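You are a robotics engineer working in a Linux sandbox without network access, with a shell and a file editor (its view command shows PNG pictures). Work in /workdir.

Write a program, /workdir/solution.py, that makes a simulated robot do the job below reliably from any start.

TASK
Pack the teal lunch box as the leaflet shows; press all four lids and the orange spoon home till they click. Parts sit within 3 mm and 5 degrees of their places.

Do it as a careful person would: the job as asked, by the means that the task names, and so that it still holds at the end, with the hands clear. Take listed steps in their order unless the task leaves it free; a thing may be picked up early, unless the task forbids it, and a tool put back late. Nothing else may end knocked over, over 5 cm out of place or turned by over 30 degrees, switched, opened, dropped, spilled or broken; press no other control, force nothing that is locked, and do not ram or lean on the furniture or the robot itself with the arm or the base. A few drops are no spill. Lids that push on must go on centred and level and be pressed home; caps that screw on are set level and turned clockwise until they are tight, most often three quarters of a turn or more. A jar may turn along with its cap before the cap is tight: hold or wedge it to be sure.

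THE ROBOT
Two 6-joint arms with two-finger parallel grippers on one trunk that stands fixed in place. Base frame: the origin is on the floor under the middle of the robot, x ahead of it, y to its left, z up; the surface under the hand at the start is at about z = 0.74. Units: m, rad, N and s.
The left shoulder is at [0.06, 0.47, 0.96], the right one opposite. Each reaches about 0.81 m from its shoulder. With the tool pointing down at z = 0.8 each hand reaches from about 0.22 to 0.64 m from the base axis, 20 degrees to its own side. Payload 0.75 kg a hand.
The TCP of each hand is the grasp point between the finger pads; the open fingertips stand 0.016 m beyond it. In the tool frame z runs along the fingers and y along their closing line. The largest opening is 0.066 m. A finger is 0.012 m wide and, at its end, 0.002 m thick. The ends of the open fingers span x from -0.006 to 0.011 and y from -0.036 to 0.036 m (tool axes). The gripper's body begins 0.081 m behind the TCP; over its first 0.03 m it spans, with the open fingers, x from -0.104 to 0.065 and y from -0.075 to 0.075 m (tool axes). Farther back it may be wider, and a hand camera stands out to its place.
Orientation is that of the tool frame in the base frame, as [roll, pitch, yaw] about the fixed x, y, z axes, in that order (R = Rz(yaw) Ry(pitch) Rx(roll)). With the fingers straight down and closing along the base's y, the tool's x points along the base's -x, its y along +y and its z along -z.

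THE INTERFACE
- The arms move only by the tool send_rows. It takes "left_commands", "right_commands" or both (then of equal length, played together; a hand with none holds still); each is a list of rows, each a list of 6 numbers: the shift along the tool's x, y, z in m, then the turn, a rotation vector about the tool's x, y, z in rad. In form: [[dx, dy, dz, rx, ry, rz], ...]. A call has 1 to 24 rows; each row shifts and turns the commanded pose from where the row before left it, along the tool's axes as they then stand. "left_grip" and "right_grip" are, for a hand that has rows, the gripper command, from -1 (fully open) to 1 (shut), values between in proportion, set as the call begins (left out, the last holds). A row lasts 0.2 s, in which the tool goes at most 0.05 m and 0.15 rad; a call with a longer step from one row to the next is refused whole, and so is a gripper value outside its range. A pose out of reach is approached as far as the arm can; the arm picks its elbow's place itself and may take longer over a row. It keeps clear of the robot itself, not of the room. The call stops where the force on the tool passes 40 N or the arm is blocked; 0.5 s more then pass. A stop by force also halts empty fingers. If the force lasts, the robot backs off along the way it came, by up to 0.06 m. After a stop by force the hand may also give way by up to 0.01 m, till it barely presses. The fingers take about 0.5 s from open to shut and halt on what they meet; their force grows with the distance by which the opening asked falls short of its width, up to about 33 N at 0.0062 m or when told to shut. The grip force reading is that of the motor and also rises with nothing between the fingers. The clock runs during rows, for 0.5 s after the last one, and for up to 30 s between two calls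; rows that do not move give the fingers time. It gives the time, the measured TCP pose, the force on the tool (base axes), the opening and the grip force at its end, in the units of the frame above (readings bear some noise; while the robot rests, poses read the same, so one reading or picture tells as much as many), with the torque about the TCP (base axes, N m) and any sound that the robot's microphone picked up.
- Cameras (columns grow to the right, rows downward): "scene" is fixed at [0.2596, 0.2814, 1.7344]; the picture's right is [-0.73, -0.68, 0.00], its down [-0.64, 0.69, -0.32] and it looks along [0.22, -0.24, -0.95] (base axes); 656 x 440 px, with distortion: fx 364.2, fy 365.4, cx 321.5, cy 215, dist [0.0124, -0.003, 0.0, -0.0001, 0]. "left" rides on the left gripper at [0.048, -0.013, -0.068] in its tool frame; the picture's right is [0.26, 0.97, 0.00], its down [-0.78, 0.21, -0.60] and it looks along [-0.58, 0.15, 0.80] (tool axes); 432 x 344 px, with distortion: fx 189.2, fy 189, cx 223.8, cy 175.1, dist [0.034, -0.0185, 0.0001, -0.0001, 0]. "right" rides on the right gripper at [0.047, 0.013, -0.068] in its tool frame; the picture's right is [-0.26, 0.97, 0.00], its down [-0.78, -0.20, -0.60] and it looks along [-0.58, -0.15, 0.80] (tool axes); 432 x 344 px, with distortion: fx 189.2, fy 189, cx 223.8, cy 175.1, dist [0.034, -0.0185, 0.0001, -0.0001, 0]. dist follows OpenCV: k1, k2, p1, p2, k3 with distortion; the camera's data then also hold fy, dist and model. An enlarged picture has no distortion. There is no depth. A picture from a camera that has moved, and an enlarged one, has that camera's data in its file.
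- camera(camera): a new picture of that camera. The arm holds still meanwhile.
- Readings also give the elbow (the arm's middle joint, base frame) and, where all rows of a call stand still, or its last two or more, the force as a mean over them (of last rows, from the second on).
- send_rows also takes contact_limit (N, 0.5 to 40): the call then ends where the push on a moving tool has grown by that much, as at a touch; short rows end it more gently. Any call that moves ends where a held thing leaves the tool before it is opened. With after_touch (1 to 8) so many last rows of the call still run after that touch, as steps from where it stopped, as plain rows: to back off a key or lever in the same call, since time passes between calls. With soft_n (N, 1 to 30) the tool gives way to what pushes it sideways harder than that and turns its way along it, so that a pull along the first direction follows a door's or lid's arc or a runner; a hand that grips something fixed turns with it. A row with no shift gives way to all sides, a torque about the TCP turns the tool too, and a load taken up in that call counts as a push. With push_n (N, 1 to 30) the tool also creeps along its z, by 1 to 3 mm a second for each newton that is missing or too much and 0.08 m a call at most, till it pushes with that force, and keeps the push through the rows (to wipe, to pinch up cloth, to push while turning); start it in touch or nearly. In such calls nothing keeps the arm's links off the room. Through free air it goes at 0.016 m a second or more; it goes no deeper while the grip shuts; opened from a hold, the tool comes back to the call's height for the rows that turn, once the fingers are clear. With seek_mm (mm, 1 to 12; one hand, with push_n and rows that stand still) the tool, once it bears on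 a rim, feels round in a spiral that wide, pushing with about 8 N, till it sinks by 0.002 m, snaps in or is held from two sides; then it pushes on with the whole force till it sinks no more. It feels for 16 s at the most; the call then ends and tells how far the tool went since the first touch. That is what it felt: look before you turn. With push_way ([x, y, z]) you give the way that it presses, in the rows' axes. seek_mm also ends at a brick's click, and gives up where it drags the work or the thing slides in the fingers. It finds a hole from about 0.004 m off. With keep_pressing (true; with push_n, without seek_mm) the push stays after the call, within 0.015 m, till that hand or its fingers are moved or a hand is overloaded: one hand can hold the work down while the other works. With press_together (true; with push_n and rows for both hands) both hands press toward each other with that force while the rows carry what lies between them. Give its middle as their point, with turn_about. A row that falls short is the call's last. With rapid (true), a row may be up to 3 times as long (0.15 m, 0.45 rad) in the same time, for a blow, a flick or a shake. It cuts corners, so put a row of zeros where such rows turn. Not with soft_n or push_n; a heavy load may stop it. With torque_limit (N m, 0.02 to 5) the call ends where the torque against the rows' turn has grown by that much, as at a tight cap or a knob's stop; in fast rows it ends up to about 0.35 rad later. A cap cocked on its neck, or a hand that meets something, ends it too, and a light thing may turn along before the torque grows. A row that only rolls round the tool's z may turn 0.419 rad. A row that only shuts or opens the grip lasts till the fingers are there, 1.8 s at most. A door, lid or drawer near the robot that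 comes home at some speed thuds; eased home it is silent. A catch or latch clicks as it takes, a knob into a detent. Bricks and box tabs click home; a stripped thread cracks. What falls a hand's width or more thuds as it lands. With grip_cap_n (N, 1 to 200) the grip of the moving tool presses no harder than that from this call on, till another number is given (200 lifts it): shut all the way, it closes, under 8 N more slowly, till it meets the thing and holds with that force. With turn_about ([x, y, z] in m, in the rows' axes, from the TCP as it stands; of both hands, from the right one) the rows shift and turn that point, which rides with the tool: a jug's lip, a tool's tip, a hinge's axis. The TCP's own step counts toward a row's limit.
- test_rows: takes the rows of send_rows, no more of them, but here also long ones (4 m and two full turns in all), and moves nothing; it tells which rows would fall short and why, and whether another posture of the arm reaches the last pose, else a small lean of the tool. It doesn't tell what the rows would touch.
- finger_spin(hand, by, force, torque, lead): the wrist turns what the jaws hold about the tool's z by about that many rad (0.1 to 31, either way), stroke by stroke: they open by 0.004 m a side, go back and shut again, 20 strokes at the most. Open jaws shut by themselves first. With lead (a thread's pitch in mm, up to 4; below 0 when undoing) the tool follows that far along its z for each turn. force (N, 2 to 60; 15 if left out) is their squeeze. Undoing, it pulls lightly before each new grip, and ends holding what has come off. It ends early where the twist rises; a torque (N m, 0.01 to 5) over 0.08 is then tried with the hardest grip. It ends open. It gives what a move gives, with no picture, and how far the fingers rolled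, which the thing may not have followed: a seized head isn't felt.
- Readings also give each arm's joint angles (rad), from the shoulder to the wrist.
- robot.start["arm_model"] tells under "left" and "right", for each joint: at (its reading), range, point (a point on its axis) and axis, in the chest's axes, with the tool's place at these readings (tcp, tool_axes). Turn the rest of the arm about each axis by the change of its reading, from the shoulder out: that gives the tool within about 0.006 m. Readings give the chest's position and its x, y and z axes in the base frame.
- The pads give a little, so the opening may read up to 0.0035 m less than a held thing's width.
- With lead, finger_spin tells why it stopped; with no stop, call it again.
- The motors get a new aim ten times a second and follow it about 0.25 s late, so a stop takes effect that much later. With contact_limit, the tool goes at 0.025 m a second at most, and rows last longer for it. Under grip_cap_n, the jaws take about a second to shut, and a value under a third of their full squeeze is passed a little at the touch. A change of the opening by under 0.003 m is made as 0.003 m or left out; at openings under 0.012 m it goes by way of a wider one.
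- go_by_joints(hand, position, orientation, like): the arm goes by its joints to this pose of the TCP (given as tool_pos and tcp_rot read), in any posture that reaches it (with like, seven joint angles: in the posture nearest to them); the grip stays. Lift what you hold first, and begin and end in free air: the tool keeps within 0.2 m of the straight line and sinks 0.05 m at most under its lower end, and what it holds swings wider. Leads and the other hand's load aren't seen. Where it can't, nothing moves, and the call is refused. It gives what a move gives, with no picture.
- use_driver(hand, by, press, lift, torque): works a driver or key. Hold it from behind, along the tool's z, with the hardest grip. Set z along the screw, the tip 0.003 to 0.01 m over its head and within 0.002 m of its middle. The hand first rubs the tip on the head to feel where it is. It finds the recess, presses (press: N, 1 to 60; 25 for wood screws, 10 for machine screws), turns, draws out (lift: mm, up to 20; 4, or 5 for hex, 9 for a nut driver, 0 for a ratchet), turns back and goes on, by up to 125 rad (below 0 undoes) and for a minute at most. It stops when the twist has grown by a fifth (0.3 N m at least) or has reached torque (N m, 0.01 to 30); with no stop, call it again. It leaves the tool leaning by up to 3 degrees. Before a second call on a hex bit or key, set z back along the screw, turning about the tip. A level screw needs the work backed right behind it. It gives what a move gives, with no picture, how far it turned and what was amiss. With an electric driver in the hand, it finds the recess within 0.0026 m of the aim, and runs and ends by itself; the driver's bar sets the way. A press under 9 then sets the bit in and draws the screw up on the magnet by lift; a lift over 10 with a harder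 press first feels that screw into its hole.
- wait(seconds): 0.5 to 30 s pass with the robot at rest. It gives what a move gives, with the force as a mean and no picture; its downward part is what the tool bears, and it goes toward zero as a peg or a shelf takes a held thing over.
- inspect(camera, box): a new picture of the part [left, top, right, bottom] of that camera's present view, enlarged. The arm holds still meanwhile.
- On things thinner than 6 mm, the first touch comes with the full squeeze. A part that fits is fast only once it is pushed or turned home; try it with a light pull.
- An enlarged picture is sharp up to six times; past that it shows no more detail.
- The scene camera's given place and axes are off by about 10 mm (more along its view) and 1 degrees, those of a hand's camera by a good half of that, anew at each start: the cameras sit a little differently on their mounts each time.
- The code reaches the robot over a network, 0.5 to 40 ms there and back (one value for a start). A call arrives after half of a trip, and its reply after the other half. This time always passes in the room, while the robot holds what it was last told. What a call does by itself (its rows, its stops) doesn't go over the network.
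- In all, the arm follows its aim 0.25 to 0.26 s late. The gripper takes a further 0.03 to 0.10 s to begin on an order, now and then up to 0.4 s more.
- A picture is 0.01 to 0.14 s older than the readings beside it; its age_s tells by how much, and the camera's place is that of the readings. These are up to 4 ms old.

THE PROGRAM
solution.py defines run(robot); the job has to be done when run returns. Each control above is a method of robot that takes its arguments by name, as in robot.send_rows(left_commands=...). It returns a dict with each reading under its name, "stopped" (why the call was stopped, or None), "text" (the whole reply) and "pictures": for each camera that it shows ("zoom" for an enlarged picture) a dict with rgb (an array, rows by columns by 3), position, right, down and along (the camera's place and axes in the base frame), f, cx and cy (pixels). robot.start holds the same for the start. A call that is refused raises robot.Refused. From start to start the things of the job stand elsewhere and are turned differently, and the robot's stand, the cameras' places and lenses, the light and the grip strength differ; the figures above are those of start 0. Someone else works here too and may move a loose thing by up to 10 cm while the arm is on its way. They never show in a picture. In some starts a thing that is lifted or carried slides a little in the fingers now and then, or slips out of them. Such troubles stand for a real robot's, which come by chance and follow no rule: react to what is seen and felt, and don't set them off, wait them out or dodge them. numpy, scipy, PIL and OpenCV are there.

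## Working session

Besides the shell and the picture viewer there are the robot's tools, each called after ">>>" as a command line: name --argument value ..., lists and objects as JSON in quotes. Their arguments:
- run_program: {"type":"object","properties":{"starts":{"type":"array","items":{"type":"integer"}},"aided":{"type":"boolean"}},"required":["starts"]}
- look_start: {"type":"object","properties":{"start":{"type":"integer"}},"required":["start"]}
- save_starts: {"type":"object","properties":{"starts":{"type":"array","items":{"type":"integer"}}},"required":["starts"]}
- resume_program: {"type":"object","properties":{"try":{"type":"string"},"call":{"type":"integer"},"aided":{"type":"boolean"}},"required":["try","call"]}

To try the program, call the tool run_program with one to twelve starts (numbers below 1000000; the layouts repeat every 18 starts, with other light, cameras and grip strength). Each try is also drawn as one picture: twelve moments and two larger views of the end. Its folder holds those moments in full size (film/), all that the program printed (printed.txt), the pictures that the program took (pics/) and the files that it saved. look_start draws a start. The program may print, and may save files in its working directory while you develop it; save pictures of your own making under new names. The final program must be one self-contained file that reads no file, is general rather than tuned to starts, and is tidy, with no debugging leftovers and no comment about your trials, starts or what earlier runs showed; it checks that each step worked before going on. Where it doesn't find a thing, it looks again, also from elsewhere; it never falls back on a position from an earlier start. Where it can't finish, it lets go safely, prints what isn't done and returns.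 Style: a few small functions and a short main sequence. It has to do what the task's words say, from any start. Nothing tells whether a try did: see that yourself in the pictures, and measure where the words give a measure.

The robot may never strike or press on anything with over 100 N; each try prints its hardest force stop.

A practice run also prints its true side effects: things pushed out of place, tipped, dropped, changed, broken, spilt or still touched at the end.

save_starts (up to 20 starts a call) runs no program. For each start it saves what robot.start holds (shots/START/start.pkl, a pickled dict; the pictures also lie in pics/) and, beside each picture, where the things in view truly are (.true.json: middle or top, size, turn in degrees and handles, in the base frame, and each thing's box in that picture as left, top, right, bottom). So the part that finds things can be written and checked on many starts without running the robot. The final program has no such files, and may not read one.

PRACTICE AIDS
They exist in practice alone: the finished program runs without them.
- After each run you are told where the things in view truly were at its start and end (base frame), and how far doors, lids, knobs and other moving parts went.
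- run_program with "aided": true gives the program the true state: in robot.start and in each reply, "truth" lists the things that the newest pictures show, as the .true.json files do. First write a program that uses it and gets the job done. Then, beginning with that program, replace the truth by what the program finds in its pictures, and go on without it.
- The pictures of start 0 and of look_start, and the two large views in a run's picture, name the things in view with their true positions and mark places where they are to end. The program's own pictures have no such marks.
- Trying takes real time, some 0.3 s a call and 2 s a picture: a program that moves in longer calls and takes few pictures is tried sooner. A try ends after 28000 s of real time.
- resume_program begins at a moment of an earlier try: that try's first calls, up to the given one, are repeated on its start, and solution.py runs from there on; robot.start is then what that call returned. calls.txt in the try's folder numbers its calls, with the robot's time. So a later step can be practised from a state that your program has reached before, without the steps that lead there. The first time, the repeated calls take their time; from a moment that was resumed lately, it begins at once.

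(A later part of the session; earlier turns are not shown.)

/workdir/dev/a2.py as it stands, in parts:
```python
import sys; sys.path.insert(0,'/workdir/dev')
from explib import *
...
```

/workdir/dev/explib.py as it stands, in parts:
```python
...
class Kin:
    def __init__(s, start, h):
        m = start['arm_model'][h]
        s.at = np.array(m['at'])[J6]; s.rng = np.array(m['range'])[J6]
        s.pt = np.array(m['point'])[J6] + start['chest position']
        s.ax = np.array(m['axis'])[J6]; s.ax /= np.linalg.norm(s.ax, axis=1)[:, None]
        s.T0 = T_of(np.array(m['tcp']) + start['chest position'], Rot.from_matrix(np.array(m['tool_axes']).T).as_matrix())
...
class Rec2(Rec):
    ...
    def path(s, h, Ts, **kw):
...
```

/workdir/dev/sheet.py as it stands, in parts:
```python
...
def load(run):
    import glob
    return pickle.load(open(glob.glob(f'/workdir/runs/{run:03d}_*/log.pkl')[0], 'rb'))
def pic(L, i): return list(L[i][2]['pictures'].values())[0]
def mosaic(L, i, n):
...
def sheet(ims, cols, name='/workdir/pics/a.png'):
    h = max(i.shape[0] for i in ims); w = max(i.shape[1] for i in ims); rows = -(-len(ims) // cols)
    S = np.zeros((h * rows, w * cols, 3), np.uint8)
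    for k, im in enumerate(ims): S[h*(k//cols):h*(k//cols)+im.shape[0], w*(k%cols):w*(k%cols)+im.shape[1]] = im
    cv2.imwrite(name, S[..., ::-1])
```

View /workdir/pics/a.png

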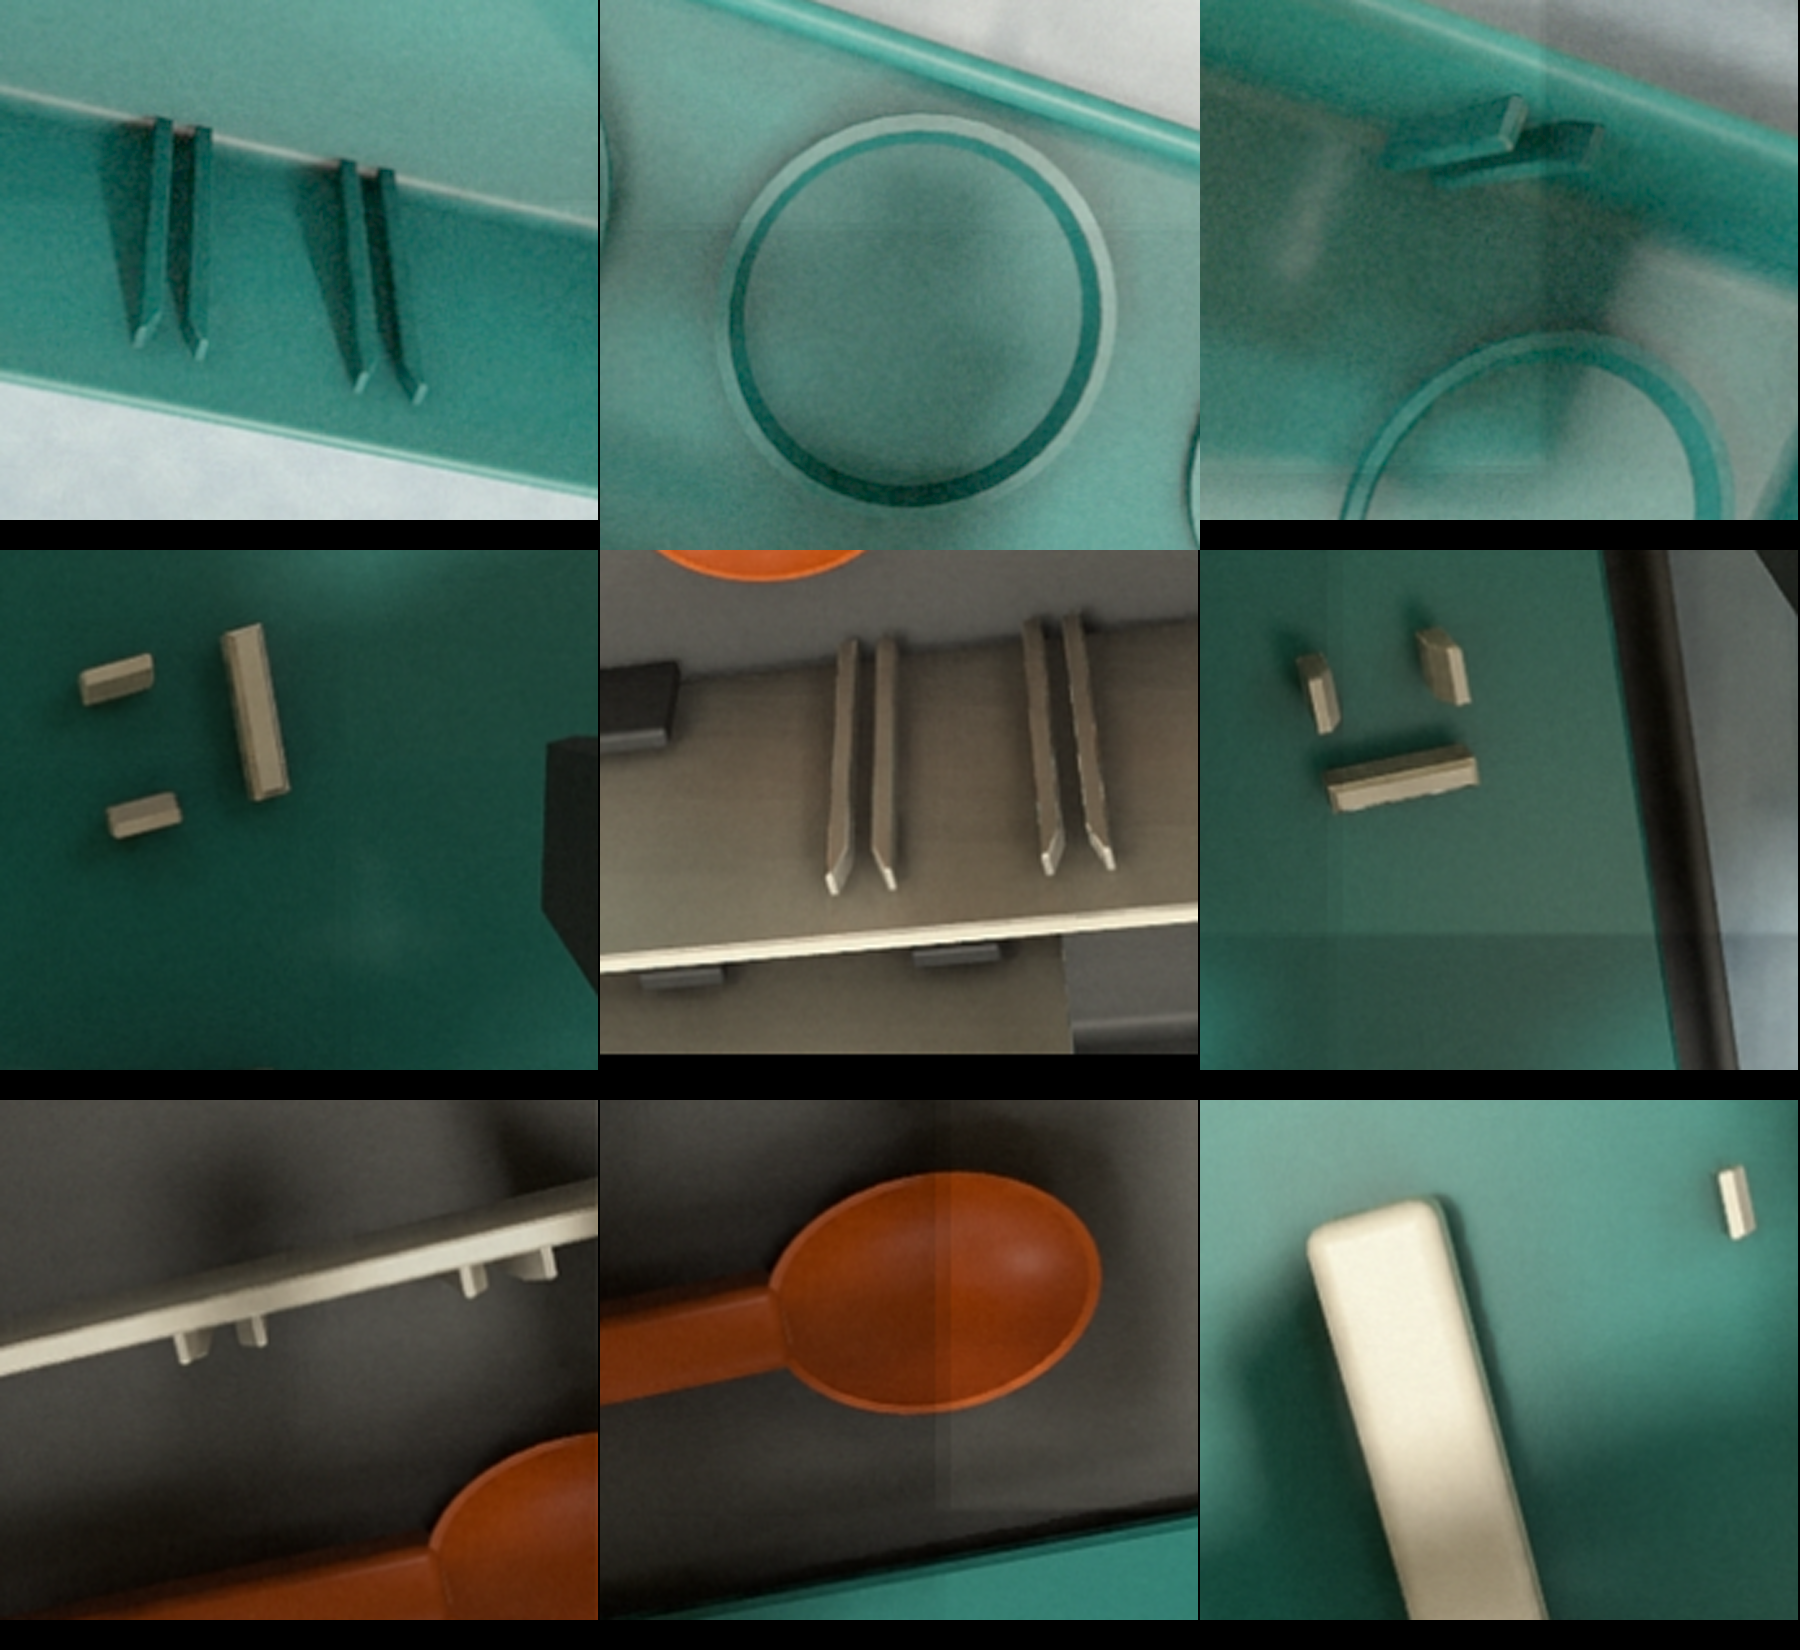

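```bash
cd /workdir
cat > src/10_basics.py <<'E'
import cv2
import numpy as np
from scipy.spatial import ConvexHull
from scipy.spatial.transform import Rotation

MM = 0.001
DEG = np.pi / 180
inv = np.linalg.inv
norm = np.linalg.norm


# ---------------------------------------------------------------- poses

def turn(vector):
    return Rotation.from_rotvec(vector).as_matrix()


def turn_vector(matrix):
    return Rotation.from_matrix(matrix).as_rotvec()


def pose(position=(0, 0, 0), rotation=np.eye(3)):
    matrix = np.eye(4)
    matrix[:3, :3], matrix[:3, 3] = rotation, position
    return matrix


def flat(x, y, z, yaw=0.0):
    return pose((x, y, z), turn((0, 0, yaw)))


def yaw_of(matrix):
    return np.arctan2(matrix[1, 0] - matrix[0, 1], matrix[0, 0] + matrix[1, 1])


def wrap(angle, period=2 * np.pi):
    return (angle + period / 2) % period - period / 2


def apply(matrix, points):
    return np.asarray(points) @ matrix[:3, :3].T + matrix[:3, 3]


def offset(a, b):
    """Shift and turn, in the outer axes, that lead from pose a to pose b."""
    return np.r_[b[:3, 3] - a[:3, 3], turn_vector(b[:3, :3] @ a[:3, :3].T)]


def moved(a, step):
    return pose(a[:3, 3] + step[:3], turn(step[3:]) @ a[:3, :3])


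def spread(*values):
    """Standard deviations given as three in mm and three in degrees, in m and rad."""
    return np.array(values, float) * np.repeat([MM, DEG], 3)
E
cat > src/30_vision.py <<'E'


# ---------------------------------------------------------------- fitting shapes to pictures

class Frame:
    """A pose, in the room or in a parent frame."""

    def __init__(self, local, parent=None):
        self.local, self.parent = local, parent

    @property
    def pose(self):
        return self.local if self.parent is None else self.parent.pose @ self.local

    def chain(self):
        return [self] + (self.parent.chain() if self.parent else [])


class Piece:
    """A convex solid or a closed line. Its outline is looked for if it has a colour ("any" for any)."""

    def __init__(self, points, colour=None, solid=True, line=False):
        self.points, self.colour, self.line = np.array(points, float) * MM, colour, line
        self.planes = None
        if solid and not line:
            self.planes = np.unique(ConvexHull(self.points).equations.round(7), axis=0)

    def hides(self, eye, points, margin):
        """Which points lie behind the solid, grown by margin, as seen from eye."""
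        normals, heights = self.planes[:, :3], self.planes[:, 3] - margin
        at_eye = normals @ eye + heights
        slope = (points - eye) @ normals.T
        with np.errstate(divide="ignore", invalid="ignore"):
            crossing = -at_eye / slope
        enter = np.where(slope < 0, crossing, 0).max(1)
        leave = np.where(slope > 0, crossing, 1).min(1)
        return enter < np.minimum(leave, 1)


class Body(Frame):
    def __init__(self, name, pieces, local, parent=None):
        super().__init__(local, parent)
        self.name, self.pieces = name, pieces


class Picture:
    """An undistorted picture and the frame of the camera that took it."""

    def __init__(self, data, camera):
        self.rgb = cv2.GaussianBlur(data["rgb"].astype(np.float32), (0, 0), 0.7)
        self.f, self.centre = data["f"], np.array([data["cx"], data["cy"]])
        self.size = np.array(self.rgb.shape[1::-1])
        self.camera = camera
        self.maps = {}

    def project(self, points):
        local = apply(inv(self.camera.pose), points)
        depth = np.maximum(local[..., 2], 0.005)
        return local[..., :2] / depth[..., None] * self.f + self.centre, depth

    def on_level(self, pixels, height):
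        eye = self.camera.pose
        rays = np.c_[(np.atleast_2d(pixels) - self.centre) / self.f, np.ones(len(np.atleast_2d(pixels)))] @ eye[:3, :3].T
        return eye[:3, 3] + rays * ((height - eye[2, 3]) / np.minimum(rays[:, 2], -0.05))[:, None]

    def contains(self, pixels, border=3):
        return ((pixels > border) & (pixels < self.size - 1 - border)).all(-1)

    def map(self, colour):
        if colour not in self.maps:
            self.maps[colour] = colour_map(self.rgb, colour)
        return self.maps[colour]


def sample(image, pixels):
    flat_pixels = pixels.reshape(len(pixels), -1, 2).astype(np.float32)
    values = cv2.remap(image, flat_pixels, None, cv2.INTER_LINEAR, borderMode=cv2.BORDER_REPLICATE)
    return values.reshape(pixels.shape[:-1] + image.shape[2:])


def outline(picture, body, piece, spacing):
    """Points along a piece's outline (in the body's frame), with the outward normals in the picture."""
    pixels, depth = picture.project(apply(body.pose, piece.points))
    order = np.arange(len(pixels)) if piece.line else cv2.convexHull(pixels.astype(np.float32), returnPoints=False)[:, 0]
    first, second = order, np.roll(order, -1)
    steps = pixels[second] - pixels[first]
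    lengths = np.minimum(norm(steps, axis=1), 3000) + 1e-9
    ends = np.cumsum(lengths)
    along = np.arange(spacing / 2, ends[-1], spacing)
    side = np.searchsorted(ends, along)
    a, b = first[side], second[side]
    share = 1 - (ends[side] - along) / lengths[side]
    share = (share * depth[a] / (share * depth[a] + (1 - share) * depth[b]))[:, None]
    normals = steps[side][:, ::-1] * [1, -1] / norm(steps[side], axis=1)[:, None]
    sound = (depth[a] > 0.005) & (depth[b] > 0.005)
    OUTLINE_TRACE[:] = [a[sound], b[sound], share[sound]]
    return ((1 - share) * piece.points[a] + share * piece.points[b])[sound], normals[sound]


OUTLINE_TRACE = []


def visible(picture, body, piece, points, scene):
    """Which of a piece's points are in the picture and hidden by nothing in the scene."""
    world = apply(body.pose, points)
    seen = picture.contains(picture.project(world)[0])
    eye = picture.camera.pose[:3, 3]
    for other in scene:
        back = inv(other.pose)
        margin = -0.3 * MM if other is body else getattr(other, "margin", -0.3 * MM)
        for solid in other.pieces:
            if solid is not piece and solid.planes is not None and seen.any():
                seen[seen] = ~solid.hides(apply(back, eye), apply(back, world[seen]), margin)
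    return seen


def find_edges(picture, pixels, normals, colour, reach):
    """For each pixel, how far along its normal the likeliest edge lies, and how clear that edge is (0 to 1)."""
    steps = np.arange(-np.ceil(reach) - 3, np.ceil(reach) + 3.1, 0.5)
    across = normals[:, ::-1] * [1, -1]
    grid = (pixels[:, None, None] + steps[None, :, None, None] * normals[:, None, None]
            + np.array([-1.5, 0, 1.5])[None, None, :, None] * across[:, None, None])
    profile = sample(picture.rgb, grid).mean(2)
    contrast = norm(profile[:, 8:-4] - profile[:, 4:-8], axis=2) / (profile[:, 6:-6].max(2) + 40)
    inner = steps[6:-6]
    clarity = np.clip(contrast / 0.1, 0, 1)
    score = np.sqrt(contrast) * np.exp(-0.5 * (inner / reach) ** 2)
    if colour != "any":
        share = sample(picture.map(colour), grid).mean(2)
        fall = np.clip(share[:, 2:-10] - share[:, 10:-2], 0, 1)
        score, clarity = score * fall, clarity * np.clip(fall * 2 - 0.3, 0, 1)
    peak = (contrast[:, 1:-1] >= contrast[:, :-2]) & (contrast[:, 1:-1] > contrast[:, 2:])
    best = np.argmax(score[:, 1:-1] * peak, 1) + 1
    row = np.arange(len(best))
    low, top, high = (contrast[row, best + k] for k in (-1, 0, 1))
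    shift = inner[best] + 0.25 * np.clip((high - low) / np.maximum(2 * top - low - high, 1e-6), -1, 1)
    return shift, clarity[row, best] * peak[row, best - 1] * (clarity[row, best] > 0.3)


def match(picture, body, scene, reach, spacing=5):
    """A body's outline points, their normals, the edge points found for them and their clarity."""
    found = [(np.zeros((0, 3)), np.zeros((0, 2)), np.zeros((0, 2)), np.zeros(0))]
    for piece in body.pieces:
        if piece.colour is None or (piece.colour == "any" and reach > 4):
            continue
        points, normals = outline(picture, body, piece, spacing)
        seen = visible(picture, body, piece, points, scene)
        if seen.any():
            points, normals = points[seen], normals[seen]
            pixels = picture.project(apply(body.pose, points))[0]
            shift, clarity = find_edges(picture, pixels, normals, piece.colour, reach)
            found.append((points, normals, pixels + normals * shift[:, None], clarity))
    return [np.concatenate(column) for column in zip(*found)]


def misses(picture, body, points, normals, edges):
    world = apply(body.pose, points)
    pixels, depth = picture.project(world)
    return world, pixels, depth, ((pixels - edges) * normals).sum(1)


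def fit(sights, free, scene, reaches=(12, 8, 5, 3, 2)):
    """Moves the free frames, a dict of frame: standard deviations, till the bodies fit the pictures.

    sights lists (picture, body) pairs. Returns, for each body, the share and the number of its outline points that lie on edges.
    """
    frames = list(free)
    priors = [frame.local.copy() for frame in frames]
    stiffness = np.concatenate([1 / np.maximum(free[frame], 1e-7) ** 2 for frame in frames])
    for reach in reaches:
        matches = [match(picture, body, scene, reach) for picture, body in sights]
        for scale in np.array([0.6, 0.4, 0.3]) * reach:
            hessian = np.diag(stiffness)
            gradient = stiffness * np.concatenate([offset(p, frame.local) for p, frame in zip(priors, frames)])
            for (picture, body), (points, normals, edges, clarity) in zip(sights, matches):
                world, pixels, depth, miss = misses(picture, body, points, normals, edges)
                slope = np.c_[normals * picture.f, -((pixels - picture.centre) * normals).sum(1)] / depth[:, None]
                slope = slope @ picture.camera.pose[:3, :3].T
                jacobian = np.zeros((len(miss), 6 * len(frames)))
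                for k, frame in enumerate(frames):
                    sign = (frame in body.chain()) - (frame in picture.camera.chain())
                    axes = frame.parent.pose[:3, :3] if frame.parent else np.eye(3)
                    jacobian[:, 6 * k:6 * k + 6] = sign * np.c_[slope @ axes, np.cross(world - frame.pose[:3, 3], slope) @ axes]
                weight = clarity / (1 + (miss / scale) ** 2) ** 2 / max(1, scale) ** 2
                hessian += jacobian.T @ (jacobian * weight[:, None])
                gradient += jacobian.T @ (weight * miss)
            step = -np.linalg.solve(hessian, gradient)
            for k, frame in enumerate(frames):
                frame.local = moved(frame.local, step[6 * k:6 * k + 6])
    tally = {}
    for (picture, body), (points, normals, edges, clarity) in zip(sights, matches):
        good = (np.abs(misses(picture, body, points, normals, edges)[3]) < 1.2) & (clarity > 0)
        tally[body] = tally.get(body, 0) + np.array([good.sum(), len(good)])
    return {body: (hits / max(count, 1), hits) for body, (hits, count) in tally.items()}
E
cat > src/35_colour.py <<'E'


# ---------------------------------------------------------------- colours

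COLOURS = {  # ranges of hue (degrees), saturation and brightness
    "teal": ((150, 188), (0.33, 2), (14, 300)),
    "cream": ((15, 75), (0.04, 0.42), (55, 300)),
    "orange": ((10, 38), (0.7, 2), (40, 300)),
    "red": ((-15, 12), (0.5, 2), (25, 300)),
    "yellow": ((35, 58), (0.68, 2), (40, 300)),
    "green": ((62, 140), (0.4, 2), (18, 300)),
    "blue": ((205, 245), (0.5, 2), (25, 300)),
    "black": ((-400, 400), (-1, 0.6), (-50, 60)),
}


def colour_map(rgb, colour):
    """For each pixel, from 0 to 1, how well it fits the colour."""
    hue, saturation, brightness = cv2.split(cv2.cvtColor(rgb, cv2.COLOR_RGB2HSV))
    result = 1
    for value, (low, high), soft in zip((np.where(hue > 300, hue - 360, hue), saturation, brightness), COLOURS[colour], (8, 0.12, 12)):
        result = result * np.clip(np.minimum(value - low, high - value) / soft + 0.5, 0, 1)
    return result.astype(np.float32)
E
cat > dev/v.py <<'E'
import sys, glob, pickle
sys.path.insert(0, '/workdir/dev')
from sheet import *
for f in ('10_basics', '30_vision', '35_colour'): exec(open(f'/workdir/src/{f}.py').read())
np.set_printoptions(precision=2, suppress=True, linewidth=200)
def given(p): return pose(p['position'], Rotation.from_matrix(np.array([p['right'], p['down'], p['along']]).T).as_matrix())
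def undist(p):
    if 'dist' not in p: return p
    K = np.array([[p['f'], 0, p['cx']], [0, p['fy'], p['cy']], [0, 0, 1]]); K2 = K.copy(); K2[1, 1] = p['f']
    m = cv2.initUndistortRectifyMap(K, np.array(p['dist']), None, K2, p['rgb'].shape[1::-1], cv2.CV_32FC1)
    q = dict(p); q['rgb'] = cv2.remap(p['rgb'], *m, cv2.INTER_CUBIC); del q['dist']; return q
def draw(P, bodies, scene, k=1, reach=2, gamma=0.7, crop=None, allp=False):
    im = (255 * (np.clip(P.rgb, 0, 255) / 255) ** gamma).astype(np.uint8)
    im = cv2.resize(im, None, fx=k, fy=k, interpolation=cv2.INTER_CUBIC)
    for b in bodies:
        pts, n, e, c = match(P, b, scene, reach)
        if not len(pts): continue
        _, px, _, m = misses(P, b, pts, n, e)
        for u, mm, cc in zip(px, m, c):
            col = (0, 255, 0) if cc > 0 and abs(mm) < 0.6 else (255, 255, 0) if cc > 0 and abs(mm) < 1.2 else (255, 0, 0) if cc > 0 else (255, 0, 255)
            cv2.circle(im, tuple(np.round(((u + .5) * k - .5) * 8).astype(int)), 7, col, -1, cv2.LINE_AA, 3)
    return im
def rrect(lx, ly, r, z, n=4):
    a = np.linspace(0, np.pi / 2, n)
    return np.concatenate([np.c_[sx * (lx / 2 - r) + r * np.cos(a + k * np.pi / 2), sy * (ly / 2 - r) + r * np.sin(a + k * np.pi / 2), np.full(n, z)] for k, (sx, sy) in enumerate(((1, 1), (-1, 1), (-1, -1), (1, -1)))])
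def circ(r, z, x=0, y=0, n=48):
    a = np.arange(n) * 2 * np.pi / n; return np.c_[x + r * np.cos(a), y + r * np.sin(a), np.full(n, z)]
def cub(x0, x1, y0, y1, z0, z1): return [[x, y, z] for x in (x0, x1) for y in (y0, y1) for z in (z0, z1)]
def refine_geometry(make, prm, keys, views, scene_of=lambda b: [b], reach=2.5, rounds=3, camfree=True):
    """views: (picture, body). Optimises the named parameters and the camera poses."""
    from scipy.optimize import least_squares
    for _ in range(rounds):
        pcs = make(prm); obs = []
        for P, b in views:
            b.pieces = pcs; o = []
            for k, pc in enumerate(pcs):
                if pc.colour is None: continue
                pts, n = outline(P, b, pc, 4); a, c, s = OUTLINE_TRACE
                seen = visible(P, b, pc, pts, scene_of(b))
                if not seen.any(): continue
                px = P.project(apply(b.pose, pts[seen]))[0]; sh, cl = find_edges(P, px, n[seen], pc.colour, reach); ok = cl > 0
                o.append((k, a[seen][ok], c[seen][ok], s[seen][ok], n[seen][ok], (px + n[seen] * sh[:, None])[ok], cl[ok]))
            obs.append(o)
        cams = list({id(P.camera): P.camera for P, b in views}.values()); c0 = [c.local.copy() for c in cams]
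        def res(x):
            pcs = make({**prm, **dict(zip(keys, x))}); out = []
            if camfree:
                for i, c in enumerate(cams): c.local = moved(c0[i], x[len(keys) + 6 * i:][:6] * np.repeat([MM, DEG], 3))
            for (P, b), o in zip(views, obs):
                for k, a, c, s, n, e, cl in o:
                    out.append(((P.project(apply(b.pose, (1 - s) * pcs[k].points[a] + s * pcs[k].points[c]))[0] - e) * n).sum(1) * cl)
            return np.concatenate(out + [x[len(keys):] * 0.05, (x[:len(keys)] - [prm[k] for k in keys]) * 0.3])
        r = least_squares(res, np.r_[[prm[k] for k in keys], np.zeros(6 * len(cams) * camfree)], loss='cauchy', f_scale=0.5, diff_step=None, x_scale=1.0, max_nfev=12)
        res(r.x); prm.update(zip(keys, r.x))
        print('n', len(r.fun), 'med', np.median(np.abs(r.fun)).round(3), {k: round(float(prm[k]), 2) for k in keys})
    for P, b in views: b.pieces = make(prm)
E
cat > dev/g1.py <<'E'
from v import *
L=load(5)
def box(g):
    L_,W,H,r,t=g['L'],g['W'],g['H'],g['r'],g['t']; b=g['b']; e=g['e']
    outer=np.vstack([rrect(L_-2*e,W-2*e,r-e,0),rrect(L_-.6*e,W-.6*e,r-.3*e,.3*e),rrect(L_,W,r,e),rrect(L_,W,r,H-b),rrect(L_-.6*b,W-.6*b,r-.3*b,H-.3*b),rrect(L_-2*b,W-2*b,r-b,H)])
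    P=[Piece(outer,'teal',solid=False)]
    for s in (1,-1):
        P+=[Piece(cub(s*L_/2,s*(L_/2-t),-W/2+3,W/2-3,0,H)),Piece(cub(-L_/2+3,L_/2-3,s*W/2,s*(W/2-t),0,H))]
    return P
g=dict(L=228,W=158,H=58,r=6,t=3,b=1.3,e=2)
if __name__=='__main__':
    ims=[]; C={}
    for i in (3,5,16,27,38,49):
        d=undist(pic(L,i)); cam=Frame(given(d)); P=Picture(d,cam); B=Body('box',box(g),flat(.475,.045,.74,-np.pi/2))
        q=fit([(P,B)],{cam:spread(10,10,10,4,4,4)},[B],(30,25,20,15,12,8,5,3,2))
        print(i,q[B],offset(given(d),cam.pose)/spread(1,1,1,1,1,1)); ims.append(draw(P,[B],[B],1.5)); C[i]=cam.pose
    sheet(ims,3); pickle.dump(C,open('dev/cams5.pkl','wb'))
E
python3 dev/g1.py
```

```text
3 (np.float64(0.6744186046511628), np.int64(29)) [ 1.27 -0.65  2.06 -0.51 -1.8   2.47]
5 (np.float64(0.625), np.int64(35)) [ 7.77 -2.49 -1.04 -1.24  1.33  1.6 ]
16 (np.float64(0.7717391304347826), np.int64(71)) [ 1.68 -6.11  2.99  1.13  0.42  1.74]
27 (np.float64(0.9253731343283582), np.int64(62)) [-3.64  1.85 -0.88  1.58 -0.34  1.89]
38 (np.float64(0.6666666666666666), np.int64(2)) [-0.29  0.32 -0.36  0.3   0.2  -0.07]
49 (np.float64(0.0), np.int64(0)) [0. 0. 0. 0. 0. 0.]
```

View /workdir/pics/a.png

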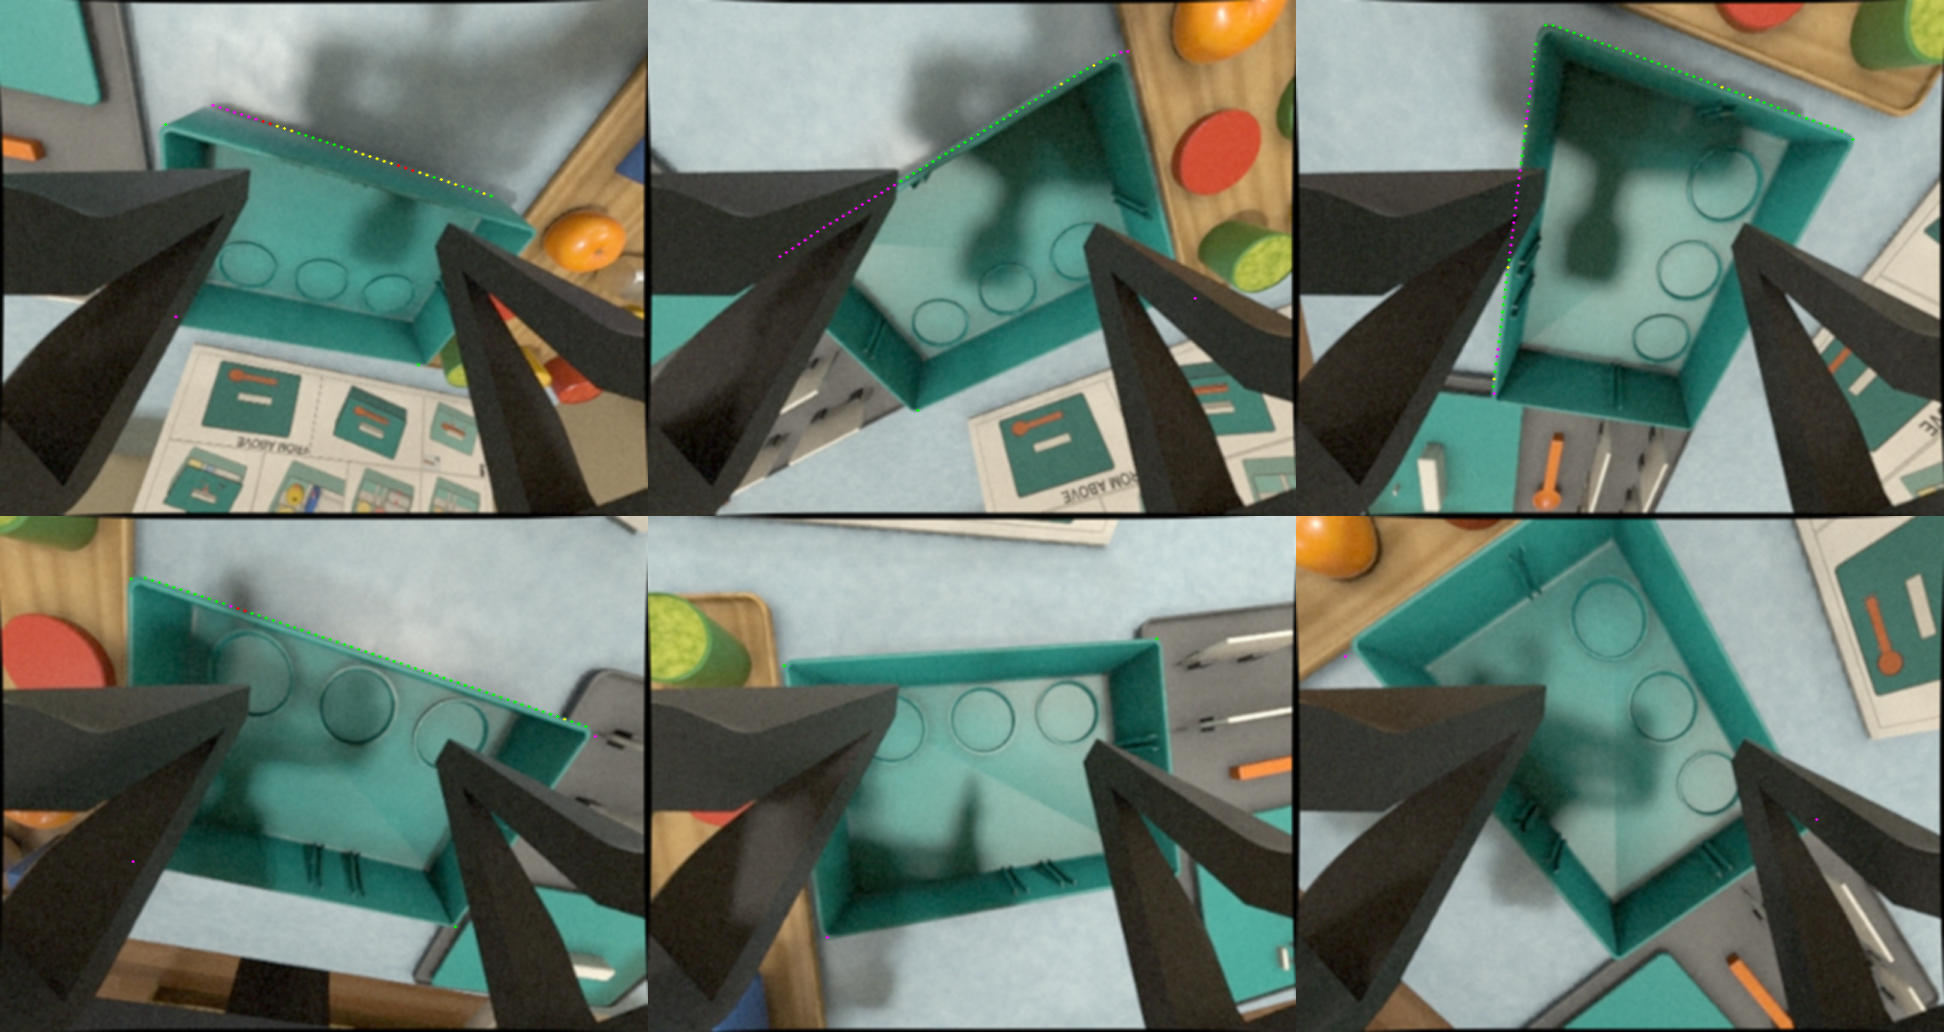

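```bash
cd /workdir; python3 - <<'E'
s=open('src/30_vision.py').read()
s=s.replace("""    for other in scene:
        back = inv(other.pose)
""","""    for other in scene:
        if other is body and piece.planes is None and not piece.line:
            continue
        back = inv(other.pose)
""")
open('src/30_vision.py','w').write(s)
E
python3 dev/g1.py
```

```text
3 (np.float64(0.6131386861313869), np.int64(84)) [ 5.61 -2.17  2.33  0.48 -0.62  1.24]
5 (np.float64(0.6143790849673203), np.int64(94)) [  2.22 -13.39   3.45   2.13  -0.3    2.4 ]
16 (np.float64(0.7272727272727273), np.int64(120)) [-1.54 -6.04  1.96  1.15 -0.63  1.59]
27 (np.float64(0.7134831460674157), np.int64(127)) [-3.08  2.76  0.36  1.14 -0.15  1.9 ]
38 (np.float64(0.6706586826347305), np.int64(112)) [-4.27 -0.48 -1.34  0.71 -0.82  1.17]
49 (np.float64(0.6273291925465838), np.int64(101)) [-8.3  -3.1   0.56  1.08 -1.82  1.85]
```

View /workdir/pics/a.png

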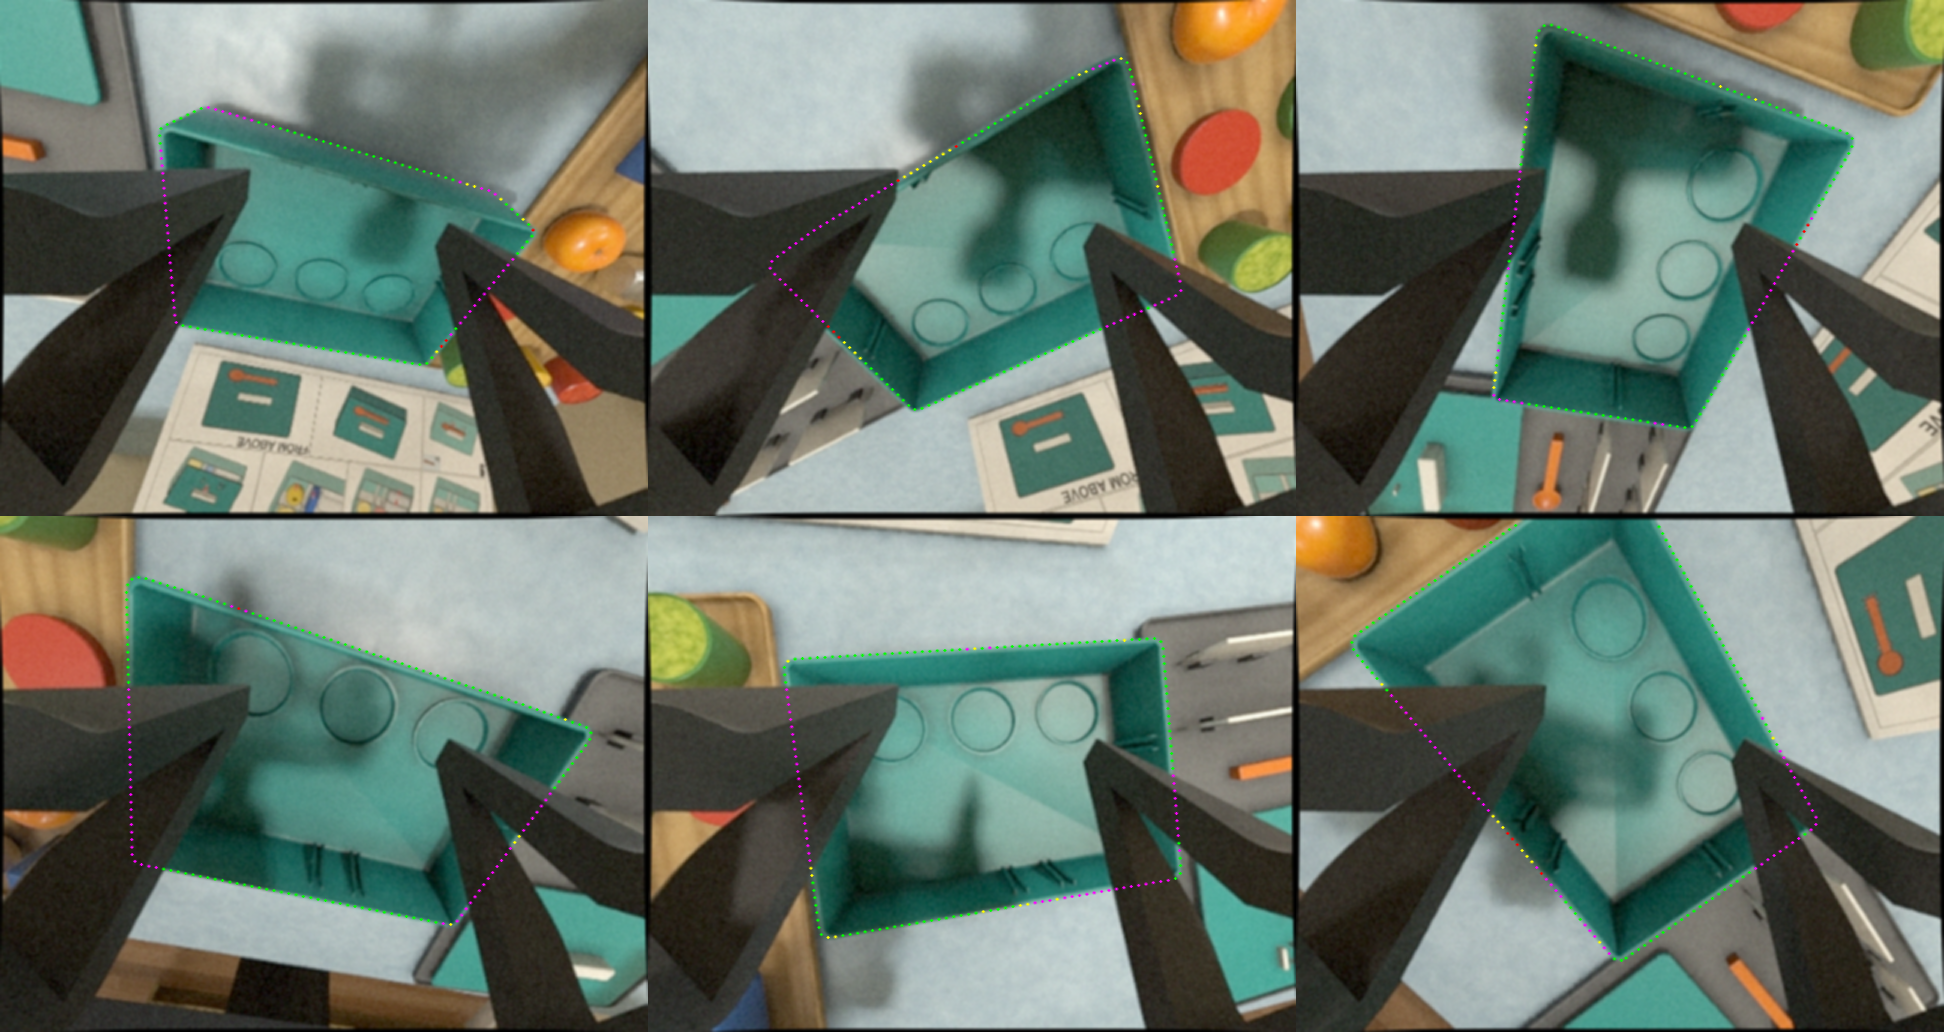

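```bash
cd /workdir; cat >> dev/v.py <<'E'
def ortho(P, T, org, ux, uy, xr, yr, s=6, gamma=0.7, grid=10):
    """plane through org (mm, body frame) with axes ux, uy; picture x right, y up; s px per mm"""
    xs = np.arange(xr[0], xr[1], 1 / s); ys = np.arange(yr[1], yr[0], -1 / s)
    X = np.array(org) + xs[None, :, None] * np.array(ux) + ys[:, None, None] * np.array(uy)
    u = P.project(apply(T, X * MM))[0].astype(np.float32)
    im = cv2.remap(P.rgb, u, None, cv2.INTER_CUBIC); im = (255 * (np.clip(im, 0, 255) / 255) ** gamma).astype(np.uint8)
    for x in range(int(np.ceil(xr[0] / grid) * grid), int(xr[1]), grid):
        c = int(round((x - xr[0]) * s)); im[::6, c] = (255, 255, 0); cv2.putText(im, str(x), (c + 2, 12), 0, 0.4, (255, 255, 255))
    for y in range(int(np.ceil(yr[0] / grid) * grid), int(yr[1]), grid):
        c = min(int(round((yr[1] - y) * s)), len(im) - 1); im[c, ::6] = (255, 255, 0); cv2.putText(im, str(y), (2, c - 2), 0, 0.4, (255, 255, 255))
    return im
E
cat > dev/g2.py <<'E'
from g1 import *
C=pickle.load(open('dev/cams5.pkl','rb')); V={}
B=Body('box',box(g),flat(.475,.045,.74,-np.pi/2))
for i in (5,16,27,38):
    cam=Frame(C[i]); P=Picture(mosaic(L,i,3),cam); V[i]=P
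    q=fit([(P,B)],{cam:spread(10,10,10,4,4,4)},[B],(8,5,3,2)); print(q[B],offset(C[i],cam.pose)/spread(1,1,1,1,1,1))
if __name__=='__main__':
  T=B.pose
  sheet([ortho(V[38],T,(0,0,3),(1,0,0),(0,1,0),(-115,115),(5,85),8),ortho(V[16],T,(0,0,3),(1,0,0),(0,1,0),(-115,115),(5,85),8),
    np.hstack([ortho(V[27],T,(0,-72,0),(1,0,0),(0,0,1),(-10,60),(-5,65),9),ortho(V[16],T,(107,0,0),(0,1,0),(0,0,1),(-20,45),(-5,65),9),ortho(V[38],T,(107,0,0),(0,1,0),(0,0,1),(-20,45),(-5,65),9)])],1)
E
python3 dev/g2.py
```

```text
(np.float64(0.4662309368191721), np.int64(214)) [ 5.33  1.67  0.25 -0.1   1.3  -0.22]
(np.float64(0.8048780487804879), np.int64(396)) [-0.34 -1.18 -0.74  0.55 -0.02 -0.03]
(np.float64(0.7310606060606061), np.int64(386)) [-2.23 -1.27  0.88  0.36 -0.86 -0.02]
(np.float64(0.7267206477732794), np.int64(359)) [ 0.08  2.12 -0.31 -0.49 -0.1  -0.17]
```

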